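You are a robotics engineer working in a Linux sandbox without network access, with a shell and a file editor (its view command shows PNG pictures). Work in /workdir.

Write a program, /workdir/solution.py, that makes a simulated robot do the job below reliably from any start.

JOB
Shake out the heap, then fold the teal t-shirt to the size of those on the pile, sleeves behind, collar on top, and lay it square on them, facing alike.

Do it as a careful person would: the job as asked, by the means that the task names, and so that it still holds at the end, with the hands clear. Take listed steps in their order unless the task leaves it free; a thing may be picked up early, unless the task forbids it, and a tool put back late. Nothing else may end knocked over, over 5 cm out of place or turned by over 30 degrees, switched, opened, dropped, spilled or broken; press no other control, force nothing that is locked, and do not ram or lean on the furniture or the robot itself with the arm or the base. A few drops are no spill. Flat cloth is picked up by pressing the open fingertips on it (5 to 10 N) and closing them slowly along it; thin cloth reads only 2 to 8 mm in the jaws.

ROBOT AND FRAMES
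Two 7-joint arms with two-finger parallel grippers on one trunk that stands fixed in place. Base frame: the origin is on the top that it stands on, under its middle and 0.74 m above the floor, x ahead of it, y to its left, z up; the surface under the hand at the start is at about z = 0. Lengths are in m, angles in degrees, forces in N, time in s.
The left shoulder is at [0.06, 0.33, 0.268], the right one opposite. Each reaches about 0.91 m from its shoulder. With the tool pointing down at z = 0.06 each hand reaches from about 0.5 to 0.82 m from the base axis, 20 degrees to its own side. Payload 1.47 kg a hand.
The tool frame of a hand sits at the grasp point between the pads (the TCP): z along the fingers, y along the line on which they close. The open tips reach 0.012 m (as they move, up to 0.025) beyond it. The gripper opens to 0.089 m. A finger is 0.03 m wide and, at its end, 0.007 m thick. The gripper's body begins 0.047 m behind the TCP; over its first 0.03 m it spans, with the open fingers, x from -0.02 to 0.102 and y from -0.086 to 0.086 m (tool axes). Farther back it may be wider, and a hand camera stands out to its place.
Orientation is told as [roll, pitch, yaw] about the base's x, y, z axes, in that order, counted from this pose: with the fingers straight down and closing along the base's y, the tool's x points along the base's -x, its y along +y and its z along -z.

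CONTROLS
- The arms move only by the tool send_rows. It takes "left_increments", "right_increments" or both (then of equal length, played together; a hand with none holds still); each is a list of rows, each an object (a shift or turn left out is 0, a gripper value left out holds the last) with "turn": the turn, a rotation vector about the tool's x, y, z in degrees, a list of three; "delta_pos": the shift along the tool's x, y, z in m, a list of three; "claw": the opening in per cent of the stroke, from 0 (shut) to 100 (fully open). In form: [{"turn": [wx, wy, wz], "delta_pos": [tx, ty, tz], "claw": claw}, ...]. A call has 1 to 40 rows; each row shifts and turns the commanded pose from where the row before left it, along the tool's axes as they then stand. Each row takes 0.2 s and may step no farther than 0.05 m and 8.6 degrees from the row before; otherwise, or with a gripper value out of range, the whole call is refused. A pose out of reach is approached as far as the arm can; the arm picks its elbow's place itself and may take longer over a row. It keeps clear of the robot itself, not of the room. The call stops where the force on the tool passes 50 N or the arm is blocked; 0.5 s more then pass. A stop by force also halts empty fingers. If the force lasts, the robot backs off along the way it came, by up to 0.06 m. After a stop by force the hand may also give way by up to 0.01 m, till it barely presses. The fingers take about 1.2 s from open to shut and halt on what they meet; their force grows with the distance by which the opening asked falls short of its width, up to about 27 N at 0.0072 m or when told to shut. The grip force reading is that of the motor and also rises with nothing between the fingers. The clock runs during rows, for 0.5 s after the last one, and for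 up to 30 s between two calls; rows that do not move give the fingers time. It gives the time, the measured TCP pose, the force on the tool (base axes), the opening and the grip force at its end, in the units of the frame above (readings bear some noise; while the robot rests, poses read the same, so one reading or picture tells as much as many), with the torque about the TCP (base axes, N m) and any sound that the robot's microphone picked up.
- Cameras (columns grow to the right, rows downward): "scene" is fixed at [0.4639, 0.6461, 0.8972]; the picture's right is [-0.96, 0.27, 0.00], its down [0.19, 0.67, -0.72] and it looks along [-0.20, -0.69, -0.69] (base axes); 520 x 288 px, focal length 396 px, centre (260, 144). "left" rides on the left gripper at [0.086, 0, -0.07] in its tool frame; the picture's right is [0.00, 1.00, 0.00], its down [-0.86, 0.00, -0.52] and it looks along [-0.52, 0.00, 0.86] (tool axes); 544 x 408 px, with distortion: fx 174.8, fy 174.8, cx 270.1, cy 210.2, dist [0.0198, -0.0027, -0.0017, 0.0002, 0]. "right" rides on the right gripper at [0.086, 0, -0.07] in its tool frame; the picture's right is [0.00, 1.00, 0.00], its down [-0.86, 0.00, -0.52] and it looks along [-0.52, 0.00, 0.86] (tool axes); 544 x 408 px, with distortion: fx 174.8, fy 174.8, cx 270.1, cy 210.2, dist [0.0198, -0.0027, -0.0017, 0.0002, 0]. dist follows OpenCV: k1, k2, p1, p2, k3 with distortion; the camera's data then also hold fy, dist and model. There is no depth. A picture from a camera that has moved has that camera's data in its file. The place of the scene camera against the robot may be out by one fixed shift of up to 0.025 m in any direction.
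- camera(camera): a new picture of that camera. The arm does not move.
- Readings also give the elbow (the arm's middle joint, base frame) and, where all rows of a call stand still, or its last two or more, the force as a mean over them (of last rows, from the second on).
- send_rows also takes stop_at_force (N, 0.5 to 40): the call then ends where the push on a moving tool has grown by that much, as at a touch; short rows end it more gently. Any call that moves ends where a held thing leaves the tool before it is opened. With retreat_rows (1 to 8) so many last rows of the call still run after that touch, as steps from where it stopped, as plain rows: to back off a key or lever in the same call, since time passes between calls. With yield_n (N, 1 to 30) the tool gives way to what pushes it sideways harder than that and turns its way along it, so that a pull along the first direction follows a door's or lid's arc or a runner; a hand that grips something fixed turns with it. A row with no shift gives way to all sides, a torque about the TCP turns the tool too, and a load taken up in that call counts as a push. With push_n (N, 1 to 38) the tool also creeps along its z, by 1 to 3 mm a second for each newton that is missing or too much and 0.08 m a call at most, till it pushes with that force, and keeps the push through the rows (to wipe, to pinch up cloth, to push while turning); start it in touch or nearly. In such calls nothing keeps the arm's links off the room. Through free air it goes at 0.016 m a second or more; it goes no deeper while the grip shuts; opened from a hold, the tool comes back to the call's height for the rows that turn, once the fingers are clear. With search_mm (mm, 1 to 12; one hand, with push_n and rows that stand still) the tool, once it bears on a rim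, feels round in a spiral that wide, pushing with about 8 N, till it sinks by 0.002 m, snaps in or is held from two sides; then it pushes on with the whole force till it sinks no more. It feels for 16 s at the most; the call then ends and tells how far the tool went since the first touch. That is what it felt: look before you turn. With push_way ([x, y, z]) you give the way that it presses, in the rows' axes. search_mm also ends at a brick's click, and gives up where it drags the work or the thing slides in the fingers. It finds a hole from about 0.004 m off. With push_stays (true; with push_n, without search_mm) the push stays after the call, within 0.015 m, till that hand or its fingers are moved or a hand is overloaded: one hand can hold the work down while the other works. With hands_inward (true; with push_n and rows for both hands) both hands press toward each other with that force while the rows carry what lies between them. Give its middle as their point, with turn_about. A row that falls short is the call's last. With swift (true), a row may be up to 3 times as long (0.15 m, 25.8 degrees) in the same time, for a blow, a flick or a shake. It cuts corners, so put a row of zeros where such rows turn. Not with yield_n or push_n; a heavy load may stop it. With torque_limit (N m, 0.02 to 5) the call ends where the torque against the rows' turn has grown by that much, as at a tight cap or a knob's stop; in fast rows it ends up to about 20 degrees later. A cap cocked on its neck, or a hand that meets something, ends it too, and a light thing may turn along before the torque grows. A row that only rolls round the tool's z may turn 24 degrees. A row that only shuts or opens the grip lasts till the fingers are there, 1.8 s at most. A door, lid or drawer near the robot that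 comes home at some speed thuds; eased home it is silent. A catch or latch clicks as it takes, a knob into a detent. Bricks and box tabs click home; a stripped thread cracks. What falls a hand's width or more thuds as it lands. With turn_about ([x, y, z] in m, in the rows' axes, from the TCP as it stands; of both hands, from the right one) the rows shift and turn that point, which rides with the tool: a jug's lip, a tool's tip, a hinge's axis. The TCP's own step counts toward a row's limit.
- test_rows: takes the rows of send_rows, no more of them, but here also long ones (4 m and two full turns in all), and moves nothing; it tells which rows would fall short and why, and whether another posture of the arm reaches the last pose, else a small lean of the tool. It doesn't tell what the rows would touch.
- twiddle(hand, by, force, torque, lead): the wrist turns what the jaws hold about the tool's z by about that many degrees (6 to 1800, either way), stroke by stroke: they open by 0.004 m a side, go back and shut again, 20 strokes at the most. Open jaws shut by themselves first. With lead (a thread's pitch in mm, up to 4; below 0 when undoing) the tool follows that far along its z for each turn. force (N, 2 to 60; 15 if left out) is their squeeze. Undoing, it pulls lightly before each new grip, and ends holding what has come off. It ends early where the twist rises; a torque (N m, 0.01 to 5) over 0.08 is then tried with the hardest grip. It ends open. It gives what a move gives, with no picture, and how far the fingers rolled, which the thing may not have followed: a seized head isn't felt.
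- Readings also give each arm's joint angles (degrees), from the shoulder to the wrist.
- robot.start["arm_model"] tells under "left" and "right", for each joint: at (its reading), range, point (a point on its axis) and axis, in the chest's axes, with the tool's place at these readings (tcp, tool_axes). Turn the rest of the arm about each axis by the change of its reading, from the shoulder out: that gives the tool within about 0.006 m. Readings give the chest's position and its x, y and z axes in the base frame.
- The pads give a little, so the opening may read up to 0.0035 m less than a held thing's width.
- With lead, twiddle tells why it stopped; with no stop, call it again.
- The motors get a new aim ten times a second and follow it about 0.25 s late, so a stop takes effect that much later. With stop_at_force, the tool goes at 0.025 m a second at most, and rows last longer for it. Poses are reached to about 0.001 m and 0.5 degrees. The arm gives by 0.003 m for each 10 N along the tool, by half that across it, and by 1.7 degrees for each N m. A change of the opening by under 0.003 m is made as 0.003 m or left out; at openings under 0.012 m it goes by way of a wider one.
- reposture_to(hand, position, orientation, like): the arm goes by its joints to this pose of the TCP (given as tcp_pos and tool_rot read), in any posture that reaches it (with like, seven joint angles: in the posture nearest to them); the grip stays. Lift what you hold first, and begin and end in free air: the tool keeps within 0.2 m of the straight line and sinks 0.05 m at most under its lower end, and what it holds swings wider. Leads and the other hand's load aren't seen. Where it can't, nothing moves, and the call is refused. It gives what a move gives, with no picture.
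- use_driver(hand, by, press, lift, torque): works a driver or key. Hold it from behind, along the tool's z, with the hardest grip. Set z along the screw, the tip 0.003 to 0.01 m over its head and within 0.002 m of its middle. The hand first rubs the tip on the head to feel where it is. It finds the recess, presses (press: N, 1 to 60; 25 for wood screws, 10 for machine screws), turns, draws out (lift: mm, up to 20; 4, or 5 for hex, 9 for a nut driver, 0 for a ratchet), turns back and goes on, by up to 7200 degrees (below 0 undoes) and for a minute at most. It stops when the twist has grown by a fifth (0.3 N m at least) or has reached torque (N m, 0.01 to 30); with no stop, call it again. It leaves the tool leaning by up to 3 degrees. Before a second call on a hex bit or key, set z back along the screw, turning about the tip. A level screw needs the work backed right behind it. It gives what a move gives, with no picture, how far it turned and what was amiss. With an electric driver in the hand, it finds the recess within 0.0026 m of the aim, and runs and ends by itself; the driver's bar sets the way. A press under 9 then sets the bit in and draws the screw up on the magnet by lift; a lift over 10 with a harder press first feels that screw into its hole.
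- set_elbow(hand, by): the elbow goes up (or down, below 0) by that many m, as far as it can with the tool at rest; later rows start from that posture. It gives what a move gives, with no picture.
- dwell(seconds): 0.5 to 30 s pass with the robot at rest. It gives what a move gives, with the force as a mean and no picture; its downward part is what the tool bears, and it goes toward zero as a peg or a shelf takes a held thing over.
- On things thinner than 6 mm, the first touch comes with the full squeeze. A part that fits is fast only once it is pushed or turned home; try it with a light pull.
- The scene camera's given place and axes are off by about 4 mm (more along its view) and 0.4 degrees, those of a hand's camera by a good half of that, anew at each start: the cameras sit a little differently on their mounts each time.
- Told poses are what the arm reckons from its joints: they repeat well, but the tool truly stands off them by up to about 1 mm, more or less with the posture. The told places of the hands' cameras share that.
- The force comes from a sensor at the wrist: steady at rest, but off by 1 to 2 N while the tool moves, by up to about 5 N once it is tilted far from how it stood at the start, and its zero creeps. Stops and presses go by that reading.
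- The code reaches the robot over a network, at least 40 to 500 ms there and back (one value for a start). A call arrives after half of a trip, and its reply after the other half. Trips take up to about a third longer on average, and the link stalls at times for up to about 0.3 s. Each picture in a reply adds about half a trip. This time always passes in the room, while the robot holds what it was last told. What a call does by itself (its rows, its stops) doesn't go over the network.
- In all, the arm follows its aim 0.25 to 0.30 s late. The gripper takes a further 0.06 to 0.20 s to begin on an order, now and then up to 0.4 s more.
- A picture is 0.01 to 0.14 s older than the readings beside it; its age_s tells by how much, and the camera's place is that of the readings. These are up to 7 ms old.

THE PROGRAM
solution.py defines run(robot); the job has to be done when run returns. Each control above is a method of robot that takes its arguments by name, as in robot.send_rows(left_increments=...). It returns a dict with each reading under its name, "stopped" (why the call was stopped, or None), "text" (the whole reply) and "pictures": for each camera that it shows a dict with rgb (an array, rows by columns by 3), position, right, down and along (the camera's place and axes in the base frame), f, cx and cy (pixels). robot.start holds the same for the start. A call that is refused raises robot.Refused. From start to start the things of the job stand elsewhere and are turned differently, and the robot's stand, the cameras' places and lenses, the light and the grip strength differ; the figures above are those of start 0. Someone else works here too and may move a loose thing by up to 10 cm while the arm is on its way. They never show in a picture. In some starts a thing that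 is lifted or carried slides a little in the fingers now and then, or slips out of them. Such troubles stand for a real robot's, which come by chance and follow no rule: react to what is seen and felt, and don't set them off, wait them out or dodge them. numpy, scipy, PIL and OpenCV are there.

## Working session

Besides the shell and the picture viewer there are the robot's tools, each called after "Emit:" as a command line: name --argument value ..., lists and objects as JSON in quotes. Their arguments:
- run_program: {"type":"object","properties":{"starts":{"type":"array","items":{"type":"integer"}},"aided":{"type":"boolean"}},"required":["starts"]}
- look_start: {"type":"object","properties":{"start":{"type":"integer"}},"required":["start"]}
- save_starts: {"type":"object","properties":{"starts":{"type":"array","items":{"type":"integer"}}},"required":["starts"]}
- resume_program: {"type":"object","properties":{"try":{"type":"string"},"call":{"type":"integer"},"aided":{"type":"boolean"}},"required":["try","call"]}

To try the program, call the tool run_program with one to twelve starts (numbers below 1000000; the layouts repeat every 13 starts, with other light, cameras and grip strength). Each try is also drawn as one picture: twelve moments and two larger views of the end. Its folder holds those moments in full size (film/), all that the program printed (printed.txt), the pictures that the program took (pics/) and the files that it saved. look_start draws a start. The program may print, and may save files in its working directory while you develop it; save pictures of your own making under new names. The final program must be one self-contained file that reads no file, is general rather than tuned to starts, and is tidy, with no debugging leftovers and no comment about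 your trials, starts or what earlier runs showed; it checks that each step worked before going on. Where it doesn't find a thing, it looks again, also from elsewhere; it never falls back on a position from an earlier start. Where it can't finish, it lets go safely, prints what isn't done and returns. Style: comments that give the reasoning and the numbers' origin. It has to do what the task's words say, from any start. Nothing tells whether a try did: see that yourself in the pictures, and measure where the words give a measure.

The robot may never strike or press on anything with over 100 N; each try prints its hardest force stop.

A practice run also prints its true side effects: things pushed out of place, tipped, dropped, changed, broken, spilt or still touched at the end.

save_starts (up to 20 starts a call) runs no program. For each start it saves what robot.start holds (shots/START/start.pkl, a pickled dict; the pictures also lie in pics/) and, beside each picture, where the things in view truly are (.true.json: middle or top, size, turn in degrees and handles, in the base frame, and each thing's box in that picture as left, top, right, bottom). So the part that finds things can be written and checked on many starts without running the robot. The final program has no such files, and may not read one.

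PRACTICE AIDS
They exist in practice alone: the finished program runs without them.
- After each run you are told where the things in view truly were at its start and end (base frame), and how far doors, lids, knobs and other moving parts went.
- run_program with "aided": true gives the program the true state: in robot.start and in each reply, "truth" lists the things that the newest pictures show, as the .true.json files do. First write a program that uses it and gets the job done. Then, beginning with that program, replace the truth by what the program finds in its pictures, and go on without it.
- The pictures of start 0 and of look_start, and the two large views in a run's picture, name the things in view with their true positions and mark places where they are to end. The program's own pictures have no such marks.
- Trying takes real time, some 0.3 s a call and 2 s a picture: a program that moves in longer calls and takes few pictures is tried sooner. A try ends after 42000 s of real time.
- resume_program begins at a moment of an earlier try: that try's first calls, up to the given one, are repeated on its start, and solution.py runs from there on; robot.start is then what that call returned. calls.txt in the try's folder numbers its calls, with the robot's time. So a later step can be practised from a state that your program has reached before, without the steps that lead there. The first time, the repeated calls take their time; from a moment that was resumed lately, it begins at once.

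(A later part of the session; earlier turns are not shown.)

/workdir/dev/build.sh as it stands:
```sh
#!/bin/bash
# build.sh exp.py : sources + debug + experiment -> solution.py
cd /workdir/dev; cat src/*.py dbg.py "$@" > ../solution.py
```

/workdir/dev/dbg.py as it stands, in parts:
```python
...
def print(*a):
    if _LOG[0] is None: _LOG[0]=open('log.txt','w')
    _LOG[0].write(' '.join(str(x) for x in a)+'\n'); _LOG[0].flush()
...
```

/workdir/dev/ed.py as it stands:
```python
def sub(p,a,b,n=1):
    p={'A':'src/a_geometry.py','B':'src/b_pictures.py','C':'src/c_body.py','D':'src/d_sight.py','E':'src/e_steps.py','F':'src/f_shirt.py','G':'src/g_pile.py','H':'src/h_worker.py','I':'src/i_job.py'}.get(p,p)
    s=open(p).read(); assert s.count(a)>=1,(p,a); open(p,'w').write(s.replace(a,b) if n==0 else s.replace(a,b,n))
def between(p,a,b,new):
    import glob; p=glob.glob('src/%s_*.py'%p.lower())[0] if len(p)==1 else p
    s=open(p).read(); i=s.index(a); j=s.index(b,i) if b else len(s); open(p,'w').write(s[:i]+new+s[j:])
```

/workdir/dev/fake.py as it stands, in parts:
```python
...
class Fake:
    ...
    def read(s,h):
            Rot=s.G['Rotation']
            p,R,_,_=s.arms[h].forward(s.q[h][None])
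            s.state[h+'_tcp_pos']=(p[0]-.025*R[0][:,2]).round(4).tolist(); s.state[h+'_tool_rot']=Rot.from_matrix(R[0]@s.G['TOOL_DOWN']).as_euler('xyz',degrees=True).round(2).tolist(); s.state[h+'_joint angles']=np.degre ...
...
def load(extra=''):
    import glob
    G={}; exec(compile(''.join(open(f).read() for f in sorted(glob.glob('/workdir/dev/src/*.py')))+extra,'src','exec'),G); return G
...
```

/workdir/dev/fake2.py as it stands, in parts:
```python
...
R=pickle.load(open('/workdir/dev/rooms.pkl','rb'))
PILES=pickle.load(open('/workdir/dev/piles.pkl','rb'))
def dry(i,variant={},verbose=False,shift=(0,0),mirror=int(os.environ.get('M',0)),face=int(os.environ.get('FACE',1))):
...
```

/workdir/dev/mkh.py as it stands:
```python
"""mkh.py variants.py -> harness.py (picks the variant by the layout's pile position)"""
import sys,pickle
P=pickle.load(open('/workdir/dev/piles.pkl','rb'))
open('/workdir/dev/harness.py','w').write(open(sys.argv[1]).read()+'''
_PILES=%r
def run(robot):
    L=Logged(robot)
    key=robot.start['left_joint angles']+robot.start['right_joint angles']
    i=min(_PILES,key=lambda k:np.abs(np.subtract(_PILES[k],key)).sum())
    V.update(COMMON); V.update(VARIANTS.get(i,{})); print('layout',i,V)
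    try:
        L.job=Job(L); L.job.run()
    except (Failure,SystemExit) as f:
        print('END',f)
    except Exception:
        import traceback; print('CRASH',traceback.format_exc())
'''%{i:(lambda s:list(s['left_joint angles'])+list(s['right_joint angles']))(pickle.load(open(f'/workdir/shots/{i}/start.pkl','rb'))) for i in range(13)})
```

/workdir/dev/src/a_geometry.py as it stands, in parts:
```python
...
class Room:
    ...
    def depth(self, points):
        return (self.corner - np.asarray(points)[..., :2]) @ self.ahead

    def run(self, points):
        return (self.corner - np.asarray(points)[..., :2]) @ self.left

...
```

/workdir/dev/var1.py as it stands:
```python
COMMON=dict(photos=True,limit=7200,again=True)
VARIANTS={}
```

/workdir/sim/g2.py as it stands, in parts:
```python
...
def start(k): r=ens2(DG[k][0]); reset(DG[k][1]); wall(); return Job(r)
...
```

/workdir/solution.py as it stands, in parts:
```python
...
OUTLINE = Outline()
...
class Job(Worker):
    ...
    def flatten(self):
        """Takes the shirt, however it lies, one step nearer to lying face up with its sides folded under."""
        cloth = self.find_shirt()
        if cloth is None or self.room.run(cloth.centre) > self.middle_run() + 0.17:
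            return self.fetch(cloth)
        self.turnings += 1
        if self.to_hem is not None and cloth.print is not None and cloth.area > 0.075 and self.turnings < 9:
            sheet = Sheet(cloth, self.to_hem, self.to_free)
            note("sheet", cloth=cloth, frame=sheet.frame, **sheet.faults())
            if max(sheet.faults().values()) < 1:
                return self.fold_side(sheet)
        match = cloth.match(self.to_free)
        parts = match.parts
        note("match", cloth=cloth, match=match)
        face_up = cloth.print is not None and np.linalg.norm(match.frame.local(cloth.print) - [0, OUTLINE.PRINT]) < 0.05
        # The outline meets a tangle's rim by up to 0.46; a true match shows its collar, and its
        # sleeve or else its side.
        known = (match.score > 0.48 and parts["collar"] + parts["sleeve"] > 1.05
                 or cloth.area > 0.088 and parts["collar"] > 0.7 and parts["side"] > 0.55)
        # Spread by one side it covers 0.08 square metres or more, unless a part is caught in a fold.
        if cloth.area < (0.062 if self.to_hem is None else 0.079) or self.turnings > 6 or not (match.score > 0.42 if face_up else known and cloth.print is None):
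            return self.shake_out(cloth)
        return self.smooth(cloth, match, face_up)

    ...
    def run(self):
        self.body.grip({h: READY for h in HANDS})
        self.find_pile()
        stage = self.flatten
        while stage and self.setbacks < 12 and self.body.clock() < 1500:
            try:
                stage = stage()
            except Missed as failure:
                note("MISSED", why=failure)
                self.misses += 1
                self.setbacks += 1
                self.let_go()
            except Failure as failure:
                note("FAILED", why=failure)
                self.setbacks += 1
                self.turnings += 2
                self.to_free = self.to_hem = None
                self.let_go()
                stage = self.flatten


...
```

Emit:
save_starts --starts '[104,106,108,109,115,117,119,121,122,128,130,132,134,135,141,143,145,147,148,154]'

```text
shots/104: start.pkl, pics/000_scene.true.json, pics/000_right.true.json, pics/000_left.true.json
shots/106: start.pkl, pics/000_scene.true.json, pics/000_right.true.json, pics/000_left.true.json
shots/108: start.pkl, pics/000_scene.true.json, pics/000_right.true.json, pics/000_left.true.json
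shots/109: start.pkl, pics/000_scene.true.json, pics/000_right.true.json, pics/000_left.true.json
shots/115: start.pkl, pics/000_scene.true.json, pics/000_right.true.json, pics/000_left.true.json
shots/117: start.pkl, pics/000_scene.true.json, pics/000_right.true.json, pics/000_left.true.json
shots/119: start.pkl, pics/000_scene.true.json, pics/000_right.true.json, pics/000_left.true.json
shots/121: start.pkl, pics/000_scene.true.json, pics/000_right.true.json, pics/000_left.true.json
shots/122: start.pkl, pics/000_scene.true.json, pics/000_right.true.json, pics/000_left.true.json
shots/128: start.pkl, pics/000_scene.true.json, pics/000_right.true.json, pics/000_left.true.json
shots/130: start.pkl, pics/000_scene.true.json, pics/000_right.true.json, pics/000_left.true.json
shots/132: start.pkl, pics/000_scene.true.json, pics/000_right.true.json, pics/000_left.true.json
shots/134: start.pkl, pics/000_scene.true.json, pics/000_right.true.json, pics/000_left.true.json
shots/135: start.pkl, pics/000_scene.true.json, pics/000_right.true.json, pics/000_left.true.json
shots/141: start.pkl, pics/000_scene.true.json, pics/000_right.true.json, pics/000_left.true.json
shots/143: start.pkl, pics/000_scene.true.json, pics/000_right.true.json, pics/000_left.true.json
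shots/145: start.pkl, pics/000_scene.true.json, pics/000_right.true.json, pics/000_left.true.json
shots/147: start.pkl, pics/000_scene.true.json, pics/000_right.true.json, pics/000_left.true.json
shots/148: start.pkl, pics/000_scene.true.json, pics/000_right.true.json, pics/000_left.true.json
shots/154: start.pkl, pics/000_scene.true.json, pics/000_right.true.json, pics/000_left.true.json
```

```bash
cd /workdir; ls shots | tr '\n' ' '; cd dev; for f in ../runs/01[345]*/log.txt; do n=$(echo $f | sed -E 's/.*start([0-9]+).*/\1/'); echo "$((n%13)) $n $(grep -m1 ' pile pile' $f | sed -E 's/.*mid (\[.*\]) w.*yaw(.*)/\1 \2/')"; done | sort -n | awk '{printf "%s; ", $0; if(NR%3==0) print ""}'
```

```text
0 1 10 104 106 108 109 11 115 117 119 12 121 122 128 130 132 134 135 141 143 145 147 148 154 2 3 4 5 6 7 8 9 0 13 [ 0.013 -0.568] -110.6; 0 26 [ 0.013 -0.571] -111.5; 0 39 [ 0.012 -0.566] -111.6; 
1 14 [ 0.226 -0.039] -62.8; 1 27 [ 0.224 -0.036] -63.0; 1 40 [ 0.224 -0.039] -62.8; 
2 15 [ 0.163 -0.529] -87.2; 2 28 [ 0.16 -0.53] -87.4; 2 41 [ 0.16  -0.528] -87.2; 
3 16 [ 0.168 -0.523] -79.3; 3 29 [ 0.166 -0.526] -79.5; 3 42 [ 0.169 -0.52 ] -80.8; 
4 17 [ 0.012 -0.548] -74.6; 4 30 [ 0.011 -0.546] -75.3; 4 43 [ 0.013 -0.546] -75.3; 
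5 18 [ 0.179 -0.109] -100.0; 5 31 [ 0.18  -0.106] -99.7; 5 44 [ 0.177 -0.107] -102.0; 
6 19 [ 0.33 -0.5 ] -88.0; 6 32 [ 0.334 -0.5  ] -88.9; 6 45 [ 0.334 -0.5  ] -88.2; 
7 20 [ 0.275 -0.133] -64.9; 7 33 [ 0.277 -0.131] -65.2; 7 46 [ 0.276 -0.133] -64.9; 
8 21 [ 0.278 -0.416] -98.8; 8 34 [ 0.28  -0.421] -98.1; 8 47 [ 0.281 -0.421] -97.9; 
9 35 [ 0.302 -0.398] -65.3; 9 48 [ 0.301 -0.396] -66.4; 10 23 [ 0.356 -0.417] -92.6; 
10 36 [ 0.359 -0.416] -92.3; 10 49 [ 0.36  -0.419] -92.7; 11 24 [ 0.056 -0.541] -95.7; 
11 37 [ 0.056 -0.541] -95.8; 12 25 [ 0.33  -0.435] -50.5; 12 38 [ 0.332 -0.435] -51.0; 
```

```bash
cd /workdir/dev; python3 - <<'E'
import fake2,fake,numpy as np
G=fake.load()
for i in range(13):
    r=G['Room'](fake2.R[i]['corner'],fake2.R[i]['angle']); c,y=fake2.PILES[i]; c=np.array(c)
    print(i,'ang %.0f'%r.angle,'pile d%.2f r%.2f yaw %.0f'%(r.depth(c),r.run(c),y+90-r.angle),'post d%.2f r%.2f'%(r.depth([0,0]),r.run([0,0])),'to R %.2f L %.2f'%(np.linalg.norm(c-[.06,-.33]),np.linalg.norm(c-[.06,.33])))
E
python3 - <<'E'
import sys; sys.path.insert(0,'/workdir/dev')
import fake,fake2,pickle,glob,numpy as np
G=fake.load(); o=[]
for f in sorted(glob.glob('/workdir/shots/1??/start.pkl')):
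    n=int(f.split('/')[-2]); s=pickle.load(open(f,'rb')); r=G['find_room']([s['pictures'][h] for h in G['HANDS']]); R=fake2.R[n%13]
    o.append('%d:%.0f,%.0f,%.1f'%(n%13,r.depth(R['corner'])*1e3,r.run(R['corner'])*1e3,r.angle-R['angle']))
print(' '.join(o))
E
```

```text
0 ang -10 pile d0.40 r0.97 yaw -12 post d0.50 r0.41 to R 0.25 L 0.90
1 ang 2 pile d0.32 r0.79 yaw 24 post d0.54 r0.74 to R 0.34 L 0.40
2 ang 1 pile d0.34 r0.92 yaw 2 post d0.50 r0.39 to R 0.22 L 0.86
3 ang 11 pile d0.44 r0.93 yaw -2 post d0.51 r0.39 to R 0.22 L 0.86
4 ang -8 pile d0.40 r0.95 yaw 23 post d0.49 r0.41 to R 0.22 L 0.88
5 ang -12 pile d0.31 r0.86 yaw 1 post d0.51 r0.79 to R 0.25 L 0.45
6 ang 11 pile d0.25 r0.93 yaw -10 post d0.48 r0.38 to R 0.32 L 0.87
7 ang -2 pile d0.25 r0.86 yaw 27 post d0.54 r0.74 to R 0.29 L 0.51
8 ang -2 pile d0.24 r0.86 yaw -7 post d0.54 r0.45 to R 0.24 L 0.78
9 ang 6 pile d0.23 r0.82 yaw 16 post d0.48 r0.39 to R 0.25 L 0.76
10 ang 12 pile d0.24 r0.85 yaw -16 post d0.51 r0.37 to R 0.31 L 0.80
11 ang -10 pile d0.33 r0.90 yaw 4 post d0.49 r0.37 to R 0.21 L 0.87
12 ang 8 pile d0.23 r0.86 yaw 30 post d0.50 r0.38 to R 0.29 L 0.81
0:-6,-3,0.2 2:2,-2,-0.2 4:-8,-1,0.5 5:7,6,-0.5 11:0,5,0.0 0:-2,-7,-0.2 2:0,-5,0.0 4:-6,-3,0.2 5:7,1,-0.5 11:-6,12,0.2 0:0,0,0.0 2:2,3,-0.2 4:-6,2,0.2 5:7,6,-0.5 11:0,0,0.0 0:-4,-5,0.0 2:-4,-10,0.0 4:-0,5,0.0 5:4,10,0.0 11:-4,5,0.0
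```

```bash
cd /workdir/dev; python3 - <<'E'
from ed import *
sub('I','- [0, OUTLINE.PRINT]) < 0.05','- [0, OUTLINE.PRINT]) < 0.065')
sub('I','self.setbacks < 12','self.setbacks < 20')
E
cat > rnd.py <<'E'
import fake2,numpy as np
r=np.random.RandomState(1); P=dict(fake2.PILES) if isinstance(fake2.PILES,dict) else list(fake2.PILES)
for k in range(65):
    i=k%13; c,y=P[i]
    while 1:
        c2=np.add(c,r.normal(0,.02,2))
        if np.linalg.norm(c2-[.06,-.33])>.208: break
    fake2.PILES[i]=(c2,y+r.normal(0,10)); m,f=r.choice([-1,1]),r.randint(2); print('CASE',i,c2.round(3),round(fake2.PILES[i][1]),m,f)
    try: fake2.dry(i,mirror=m,face=f)
    except Exception as e: print('CRASH',repr(e))
E
python3 mkh.py var1.py; ./build.sh harness.py; python3 -c "import ast;ast.parse(open('../solution.py').read())"; OMP_NUM_THREADS=1 OPENBLAS_NUM_THREADS=1 END=1 nohup python3 rnd.py > rnd.out 2>&1 &
```

```text
(no output)
```

Emit:
run_program --starts '[50,51,52,53,54,55,56,57,58,59,60,61]' --aided true

```text
start 50: the program ran to its end; ended at 495 s after 314 calls; force stops 0; side effects: child tee is still touched; picture: runs/017_start50/film.png
truly, at the start (base frame, m): teal t-shirt middle [0.15, 0.056, 0.032], its own corners (two of the hem, then the upper outer ends) [[0.133, 0.015, 0.001], [0.122, 0.067, 0.002], [0.158, 0.169, 0.001], [0.196, 0.009, 0.001]], the middle of its top edge [0.159, 0.09, 0.044], 19% lying open; folded teal t-shirt middle [0.06, -0.54, 0.039], turned -96.0 degrees; folded teal t-shirt middle [0.07, -0.538, 0.018], turned -98.0 degrees; display board middle [0.064, -0.539, 0.004], turned -97.0 degrees
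truly, at the end (base frame, m): teal t-shirt middle [0.054, -0.541, 0.064], its own corners (two of the hem, then the upper outer ends) [[0.161, -0.519, 0.054], [0.133, -0.564, 0.057], [0.11, -0.519, 0.059], [0.081, -0.576, 0.064]], the middle of its top edge [0.158, -0.555, 0.063], 23% lying open; folded teal t-shirt middle [0.06, -0.54, 0.039], turned -96.0 degrees; folded teal t-shirt middle [0.07, -0.538, 0.018], turned -98.0 degrees; display board middle [0.064, -0.538, 0.004], turned -97.0 degrees

start 51: the program ran to its end; ended at 436 s after 272 calls; force stops 0; side effects: child tee is still touched; picture: runs/017_start51/film.png
truly, at the start (base frame, m): teal t-shirt middle [0.124, 0.132, 0.032], its own corners (two of the hem, then the upper outer ends) [[0.127, 0.176, 0.001], [0.154, 0.13, 0.002], [0.152, 0.022, 0.001], [0.065, 0.161, 0.001]], the middle of its top edge [0.127, 0.097, 0.044], 20% lying open; folded teal t-shirt middle [0.33, -0.433, 0.039], turned -52.0 degrees; folded teal t-shirt middle [0.334, -0.431, 0.018], turned -53.0 degrees; display board middle [0.331, -0.429, 0.004], turned -52.0 degrees
truly, at the end (base frame, m): teal t-shirt middle [0.307, 0.249, 0.02], its own corners (two of the hem, then the upper outer ends) [[0.314, 0.141, 0.028], [0.355, 0.104, 0.017], [0.373, 0.115, 0.006], [0.286, 0.23, 0.017]], the middle of its top edge [0.285, 0.224, 0.002], 23% lying open; folded teal t-shirt middle [0.33, -0.433, 0.039], turned -52.0 degrees; folded teal t-shirt middle [0.334, -0.431, 0.018], turned -53.0 degrees; display board middle [0.331, -0.429, 0.004], turned -52.0 degrees

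start 52: the program ran to its end; ended at 537 s after 287 calls; force stops 0; side effects: child tee is still touched; picture: runs/017_start52/film.png
truly, at the start (base frame, m): teal t-shirt middle [0.168, 0.09, 0.032], its own corners (two of the hem, then the upper outer ends) [[0.254, 0.09, 0.002], [0.175, 0.084, 0.001], [0.137, 0.195, 0.001], [0.211, 0.007, 0.001]], the middle of its top edge [0.084, 0.132, 0.002], 20% lying open; folded teal t-shirt middle [0.018, -0.576, 0.018], turned -113.0 degrees; display board middle [0.017, -0.57, 0.004], turned -113.0 degrees
truly, at the end (base frame, m): teal t-shirt middle [0.208, -0.083, 0.144], its own corners (two of the hem, then the upper outer ends) [[0.178, -0.089, 0.065], [0.23, -0.106, 0.054], [0.172, -0.053, 0.105], [0.222, -0.098, 0.11]], the middle of its top edge [0.213, -0.03, 0.039], 10% lying open

start 53: the program ran to its end; ended at 450 s after 259 calls; force stops 0; side effects: child tee is still touched; picture: runs/017_start53/film.png
truly, at the start (base frame, m): teal t-shirt middle [0.181, 0.478, 0.032], its own corners (two of the hem, then the upper outer ends) [[0.097, 0.46, 0.002], [0.173, 0.482, 0.001], [0.233, 0.381, 0.001], [0.122, 0.55, 0.001]], the middle of its top edge [0.272, 0.453, 0.002], 20% lying open; folded teal t-shirt middle [0.227, -0.038, 0.039], turned -64.0 degrees; folded teal t-shirt middle [0.233, -0.036, 0.018], turned -65.0 degrees; display board middle [0.229, -0.035, 0.004], turned -65.0 degrees
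truly, at the end (base frame, m): teal t-shirt middle [0.316, 0.361, 0.029], its own corners (two of the hem, then the upper outer ends) [[0.277, 0.305, 0.001], [0.311, 0.348, 0.001], [0.322, 0.424, 0.011], [0.342, 0.416, 0.033]], the middle of its top edge [0.387, 0.434, 0.005], 20% lying open; folded teal t-shirt middle [0.227, -0.038, 0.039], turned -64.0 degrees; folded teal t-shirt middle [0.233, -0.036, 0.018], turned -65.0 degrees; display board middle [0.229, -0.035, 0.004], turned -65.0 degrees

start 54: the program ran to its end; ended at 440 s after 240 calls; force stops 0; side effects: child tee is still touched; picture: runs/017_start54/film.png
truly, at the start (base frame, m): teal t-shirt middle [0.144, 0.119, 0.032], its own corners (two of the hem, then the upper outer ends) [[0.153, 0.162, 0.001], [0.173, 0.113, 0.002], [0.157, 0.006, 0.001], [0.089, 0.156, 0.001]], the middle of its top edge [0.142, 0.084, 0.044], 20% lying open; folded teal t-shirt middle [0.164, -0.527, 0.039], turned -87.0 degrees; folded teal t-shirt middle [0.173, -0.524, 0.018], turned -89.0 degrees; display board middle [0.167, -0.525, 0.004], turned -88.0 degrees
truly, at the end (base frame, m): teal t-shirt middle [0.315, 0.108, 0.016], its own corners (two of the hem, then the upper outer ends) [[0.397, 0.062, 0.004], [0.352, 0.264, 0.012], [0.374, 0.085, 0.022], [0.302, -0.119, 0.013]], the middle of its top edge [0.346, 0.013, 0.002], 36% lying open

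start 55: the program ran to its end; ended at 499 s after 273 calls; force stops 0; side effects: child tee is still touched; picture: runs/017_start55/film.png
truly, at the start (base frame, m): teal t-shirt middle [0.13, 0.145, 0.032], its own corners (two of the hem, then the upper outer ends) [[0.05, 0.114, 0.002], [0.122, 0.148, 0.001], [0.196, 0.058, 0.001], [0.06, 0.207, 0.001]], the middle of its top edge [0.224, 0.135, 0.002], 20% lying open; folded teal t-shirt middle [0.169, -0.522, 0.039], turned -81.0 degrees; folded teal t-shirt middle [0.176, -0.521, 0.018], turned -83.0 degrees; display board middle [0.172, -0.519, 0.004], turned -82.0 degrees
truly, at the end (base frame, m): teal t-shirt middle [0.163, -0.527, 0.067], its own corners (two of the hem, then the upper outer ends) [[0.234, -0.483, 0.051], [0.229, -0.504, 0.056], [0.213, -0.491, 0.06], [0.196, -0.546, 0.072]], the middle of its top edge [0.27, -0.494, 0.064], 24% lying open; folded teal t-shirt middle [0.169, -0.522, 0.039], turned -81.0 degrees; folded teal t-shirt middle [0.176, -0.521, 0.018], turned -83.0 degrees; display board middle [0.172, -0.519, 0.004], turned -82.0 degrees

start 56: the program ran to its end; ended at 474 s after 297 calls; force stops 0; side effects: none; picture: runs/017_start56/film.png
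truly, at the start (base frame, m): teal t-shirt middle [0.15, 0.096, 0.032], its own corners (two of the hem, then the upper outer ends) [[0.236, 0.1, 0.002], [0.157, 0.091, 0.001], [0.115, 0.2, 0.001], [0.196, 0.015, 0.001]], the middle of its top edge [0.064, 0.136, 0.002], 20% lying open; folded teal t-shirt middle [0.015, -0.547, 0.039], turned -75.0 degrees; folded teal t-shirt middle [0.022, -0.545, 0.018], turned -77.0 degrees; display board middle [0.018, -0.544, 0.004], turned -76.0 degrees
truly, at the end (base frame, m): teal t-shirt middle [0.266, -0.087, 0.02], its own corners (two of the hem, then the upper outer ends) [[0.141, -0.277, 0.002], [0.226, -0.277, 0.005], [0.282, 0.02, 0.013], [0.324, 0.003, 0.024]], the middle of its top edge [0.274, 0.074, 0.042], 30% lying open

start 57: the program ran to its end; ended at 588 s after 287 calls; force stops 0; side effects: child tee is still touched; picture: runs/017_start57/film.png
truly, at the start (base frame, m): teal t-shirt middle [0.265, 0.449, 0.032], its own corners (two of the hem, then the upper outer ends) [[0.246, 0.409, 0.001], [0.238, 0.461, 0.002], [0.277, 0.562, 0.001], [0.31, 0.401, 0.001]], the middle of its top edge [0.275, 0.483, 0.044], 19% lying open; folded teal t-shirt middle [0.182, -0.108, 0.039], turned -101.0 degrees; folded teal t-shirt middle [0.19, -0.108, 0.018], turned -102.0 degrees; display board middle [0.186, -0.106, 0.004], turned -102.0 degrees
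truly, at the end (base frame, m): teal t-shirt middle [0.295, 0.288, 0.013], its own corners (two of the hem, then the upper outer ends) [[0.333, 0.416, 0.009], [0.273, 0.454, 0.002], [0.315, 0.247, 0.001], [0.259, 0.217, 0.006]], the middle of its top edge [0.282, 0.139, 0.002], 38% lying open; folded teal t-shirt middle [0.182, -0.108, 0.039], turned -101.0 degrees; folded teal t-shirt middle [0.19, -0.108, 0.018], turned -102.0 degrees; display board middle [0.186, -0.106, 0.004], turned -102.0 degrees

start 58: the program ran to its end; ended at 554 s after 319 calls; force stops 0; side effects: none; picture: runs/017_start58/film.png
truly, at the start (base frame, m): teal t-shirt middle [0.115, 0.116, 0.032], its own corners (two of the hem, then the upper outer ends) [[0.196, 0.147, 0.002], [0.124, 0.113, 0.001], [0.049, 0.203, 0.001], [0.185, 0.054, 0.001]], the middle of its top edge [0.022, 0.126, 0.002], 20% lying open; folded teal t-shirt middle [0.334, -0.499, 0.039], turned -89.0 degrees; folded teal t-shirt middle [0.342, -0.504, 0.018], turned -90.0 degrees; display board middle [0.338, -0.497, 0.004], turned -90.0 degrees
truly, at the end (base frame, m): teal t-shirt middle [0.333, -0.488, 0.063], its own corners (two of the hem, then the upper outer ends) [[0.412, -0.45, 0.051], [0.416, -0.511, 0.062], [0.37, -0.452, 0.077], [0.349, -0.481, 0.058]], the middle of its top edge [0.436, -0.465, 0.054], 27% lying open; folded teal t-shirt middle [0.334, -0.499, 0.039], turned -89.0 degrees; folded teal t-shirt middle [0.342, -0.504, 0.018], turned -90.0 degrees; display board middle [0.338, -0.497, 0.004], turned -90.0 degrees

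start 59: the program ran to its end; ended at 451 s after 268 calls; force stops 0; side effects: none; picture: runs/017_start59/film.png
truly, at the start (base frame, m): teal t-shirt middle [0.198, 0.461, 0.032], its own corners (two of the hem, then the upper outer ends) [[0.21, 0.504, 0.001], [0.227, 0.454, 0.002], [0.206, 0.348, 0.001], [0.145, 0.501, 0.001]], the middle of its top edge [0.195, 0.426, 0.044], 20% lying open; folded teal t-shirt middle [0.277, -0.131, 0.039], turned -65.0 degrees; folded teal t-shirt middle [0.283, -0.131, 0.018], turned -67.0 degrees; display board middle [0.28, -0.127, 0.004], turned -66.0 degrees
truly, at the end (base frame, m): teal t-shirt middle [0.332, 0.244, 0.026], its own corners (two of the hem, then the upper outer ends) [[0.328, 0.131, 0.002], [0.34, 0.085, 0.002], [0.414, 0.243, 0.001], [0.337, 0.215, 0.001]], the middle of its top edge [0.381, 0.33, 0.012], 25% lying open; folded teal t-shirt middle [0.277, -0.131, 0.039], turned -65.0 degrees; folded teal t-shirt middle [0.283, -0.131, 0.018], turned -67.0 degrees; display board middle [0.28, -0.127, 0.004], turned -66.0 degrees

start 60: the program ran to its end; ended at 431 s after 273 calls; force stops 0; side effects: child tee is still touched; picture: runs/017_start60/film.png
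truly, at the start (base frame, m): teal t-shirt middle [0.19, 0.175, 0.032], its own corners (two of the hem, then the upper outer ends) [[0.201, 0.217, 0.001], [0.218, 0.167, 0.002], [0.197, 0.061, 0.001], [0.137, 0.214, 0.001]], the middle of its top edge [0.186, 0.14, 0.044], 20% lying open; folded teal t-shirt middle [0.281, -0.419, 0.039], turned -99.0 degrees; folded teal t-shirt middle [0.288, -0.425, 0.018], turned -100.0 degrees; display board middle [0.285, -0.418, 0.004], turned -100.0 degrees
truly, at the end (base frame, m): teal t-shirt middle [0.362, 0.109, 0.016], its own corners (two of the hem, then the upper outer ends) [[0.426, 0.106, 0.042], [0.405, 0.257, 0.012], [0.386, 0.059, 0.002], [0.437, -0.08, 0.001]], the middle of its top edge [0.313, -0.016, 0.002], 43% lying open; folded teal t-shirt middle [0.281, -0.419, 0.039], turned -99.0 degrees; folded teal t-shirt middle [0.288, -0.425, 0.018], turned -100.0 degrees; display board middle [0.285, -0.418, 0.004], turned -100.0 degrees

start 61: the program ran to its end; ended at 422 s after 204 calls; force stops 0; side effects: child tee is still touched; picture: runs/017_start61/film.png
truly, at the start (base frame, m): teal t-shirt middle [0.115, 0.14, 0.032], its own corners (two of the hem, then the upper outer ends) [[0.12, 0.184, 0.001], [0.145, 0.137, 0.002], [0.139, 0.029, 0.001], [0.057, 0.172, 0.001]], the middle of its top edge [0.116, 0.105, 0.044], 20% lying open; folded teal t-shirt middle [0.303, -0.395, 0.039], turned -67.0 degrees; folded teal t-shirt middle [0.309, -0.387, 0.018], turned -68.0 degrees; display board middle [0.305, -0.391, 0.004], turned -67.0 degrees
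truly, at the end (base frame, m): teal t-shirt middle [0.287, 0.145, 0.015], its own corners (two of the hem, then the upper outer ends) [[0.306, -0.005, 0.012], [0.319, 0.032, 0.002], [0.338, 0.135, 0.022], [0.211, 0.106, 0.007]], the middle of its top edge [0.307, 0.192, 0.005], 38% lying open; folded teal t-shirt middle [0.303, -0.395, 0.039], turned -67.0 degrees; folded teal t-shirt middle [0.309, -0.387, 0.018], turned -68.0 degrees; display board middle [0.305, -0.391, 0.004], turned -67.0 degrees
```

```bash
cd /workdir/dev; python3 sm.py 017 | sed -E 's/PACKET THICKNESS=[0-9.]+ SHIFT=\[[^]]*\] COLLAR=(NONE|\[[^]]*\]) OVERHANG=\[[^]]*\]/P/g; s/ S\.[0-9]+//g; s/cr\([^)]*\)//g; s/REFUSED reposture_to it found no way there; nothing moved/REF/g; s/TILTS=\[[^]]*\]//g' | cut -c1-620; python3 big.py -c 8 -p .0013 -s '(.31,.31)' -z .075 ../runs/017*/v*_end.pkl
```

```text
50 t 494 real 8163 : M.023/.26 L.18 L.23 L.29 L.33 FAILED shirt stays tangled M.041/.33 L.42 flip+1 M.095/.71p tuck-1 sh(len1.7) M.106/.61p tuck+1 sh()  tuck-1 sh()  second [.174x.440x.004]@324 RIDGE GAPS=[8.0]  GATHERED GAP=8.400 P P P P END time limit
51 t 435 real 7235 : M.027/.30 L.44 flip+1 M.077/.74p flap tuck-1 sh(len1.5,hem3.5) M.112/.59p tuck+1 sh()  tuck-1 sh()  second [.175x.436x.008]@225 RIDGE GAPS=[6.4]  GATHERED GAP=5.300 P P P P FETCHED  M.028/.33 END time limit
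52 t 537 real 8183 : M.028/.31 L.36 flip+1 M.054/.40p L.39 flip+1 M.074/.41 flip-1 M.118/.54p L.39 flip+1 M.076/.47 L.43 flip+1 M.078/.57 flip+1 sh(len2.5) M.090/.63p tuck-1 sh(len1.3) M.112/.73p tuck+1 sh()  tuck-1 sh()  second [.169x.421x.008]@485 RIDGE GAPS=[8.8, 7.7]  GATHERED GAP=7.700 END time limit
53 t 450 real 7204 : M.027/.29 L.38 flip+1 M.104/.47 flip-1 M.127/.55 flip-1 M.104/.67 flip-1 M.115/.58 flip-1 sh()  tuck+1 sh()  tuck-1 sh()  second [.178x.431x.010]@337 RIDGE GAPS=[6.3]  GATHERED GAP=8.100 FAILED print of the top shirt on the pile was not seen FETCHED  M.025/.33 END time limit
54 t 439 real 7211 : M.027/.30 L.40 flip+1 M.081/.75p tuck-1 sh()  tuck+1 sh()  second [.168x.430x.005]@191 RIDGE GAPS=[4.8]  GATHERED GAP=8.000 P P P P FETCHED  M.033/.34p END time limit
55 t 498 real 8161 : M.026/.31 L.26 L.39 flip+1 M.069/.44 L.27 L.32 L.43 flip+1 M.103/.57 flip+1 sh()  tuck-1 sh(hem1.6,cor1.6,pri1.5) M.103/.59p tuck+1 sh()  tuck-1 sh()  second [.182x.433x.004]@409 RIDGE GAPS=[7.6, 8.4]  GATHERED GAP=7.600 P END time limit
56 t 473 real 7730 : M.027/.31 L.22 L.30 L.43 flip+1 M.086/.67 flap flip+1 sh(len1.1,hem2.4,cor1.3) M.101/.67p tuck-1 sh()  tuck+1 sh()  second [.176x.431x.005]@273 RIDGE GAPS=[8.4, 8.0]  GATHERED GAP=7.600 P P P P FETCHED  M.039/.46p END time limit
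57 t 587 real 8239 : M.027/.29 L.40 flip+1 M.060/.45 flip-1 M.066/.41 L.44 flip+1 M.086/.70p flap tuck-1 sh(len2.5,cor1.6,pri2.0) M.089/.61p tuck+1 sh(len2.5,cor1.2) M.086/.59p tuck-1 sh(len2.4) M.100/.68p tuck+1 sh(cor1.4) M.112/.69p tuck-1 sh()  tuck+1 sh()  tuck-1 sh()  second [.188x.444x.003]@509 no pile pile was not seen whole RIDGE GAPS=[6.9, 5.9]  GATHERED GAP=10.900 END time limit
58 t 552 real 8096 : no pile pile was not seen whole M.027/.30 L.36 flip+1 M.076/.62p tuck-1 M.073/.47p FAILED arms have no room for spreading the shirt M.073/.47p L.42 flip+1 M.070/.32p flip-1 M.102/.56 flip-1 sh()  tuck+1 sh()  tuck-1 sh()  second [.172x.440x.009]@409 RIDGE GAPS=[6.3]  GATHERED GAP=7.800 P P P END time limit
59 t 450 real 7437 : M.028/.33 L.39 flip+1 M.082/.70p flap tuck-1 sh(len1.5,hem3.6,pri1.0) M.108/.59p tuck+1 sh()  tuck-1 sh()  second [.183x.439x.002]@236 RIDGE GAPS=[8.4, 8.8]  GATHERED GAP=8.000 P P P P FETCHED  M.033/.36 END time limit
60 t 431 real 7236 : M.025/.25 L.41 flip+1 M.081/.69p flap tuck-1 sh(len1.5,hem2.6) M.107/.59p tuck+1 sh()  tuck-1 sh()  second [.174x.426x.005]@219 RIDGE GAPS=[9.2, 9.9]  GATHERED GAP=6.000 P P P P FETCHED  M.028/.30p END time limit
61 t 421 real 7230 : M.028/.35 STOP( stopped in row 10 (left hand): the held thin) FAILED why=stopped in row 10 (left hand): the held thing lef M.041/.46 L.35 ## left hand out of reach, appro L.33 L.38 flip+1 M.058/.40 flip-1 M.079/.42 L.36 flip+1 M.060/.43 L.40 flip+1 M.051/.36 L.35 L.38 flip+1 M.060/.39 FAILED arms have no room for spreading the shirt M.060/.42 END time limit
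```

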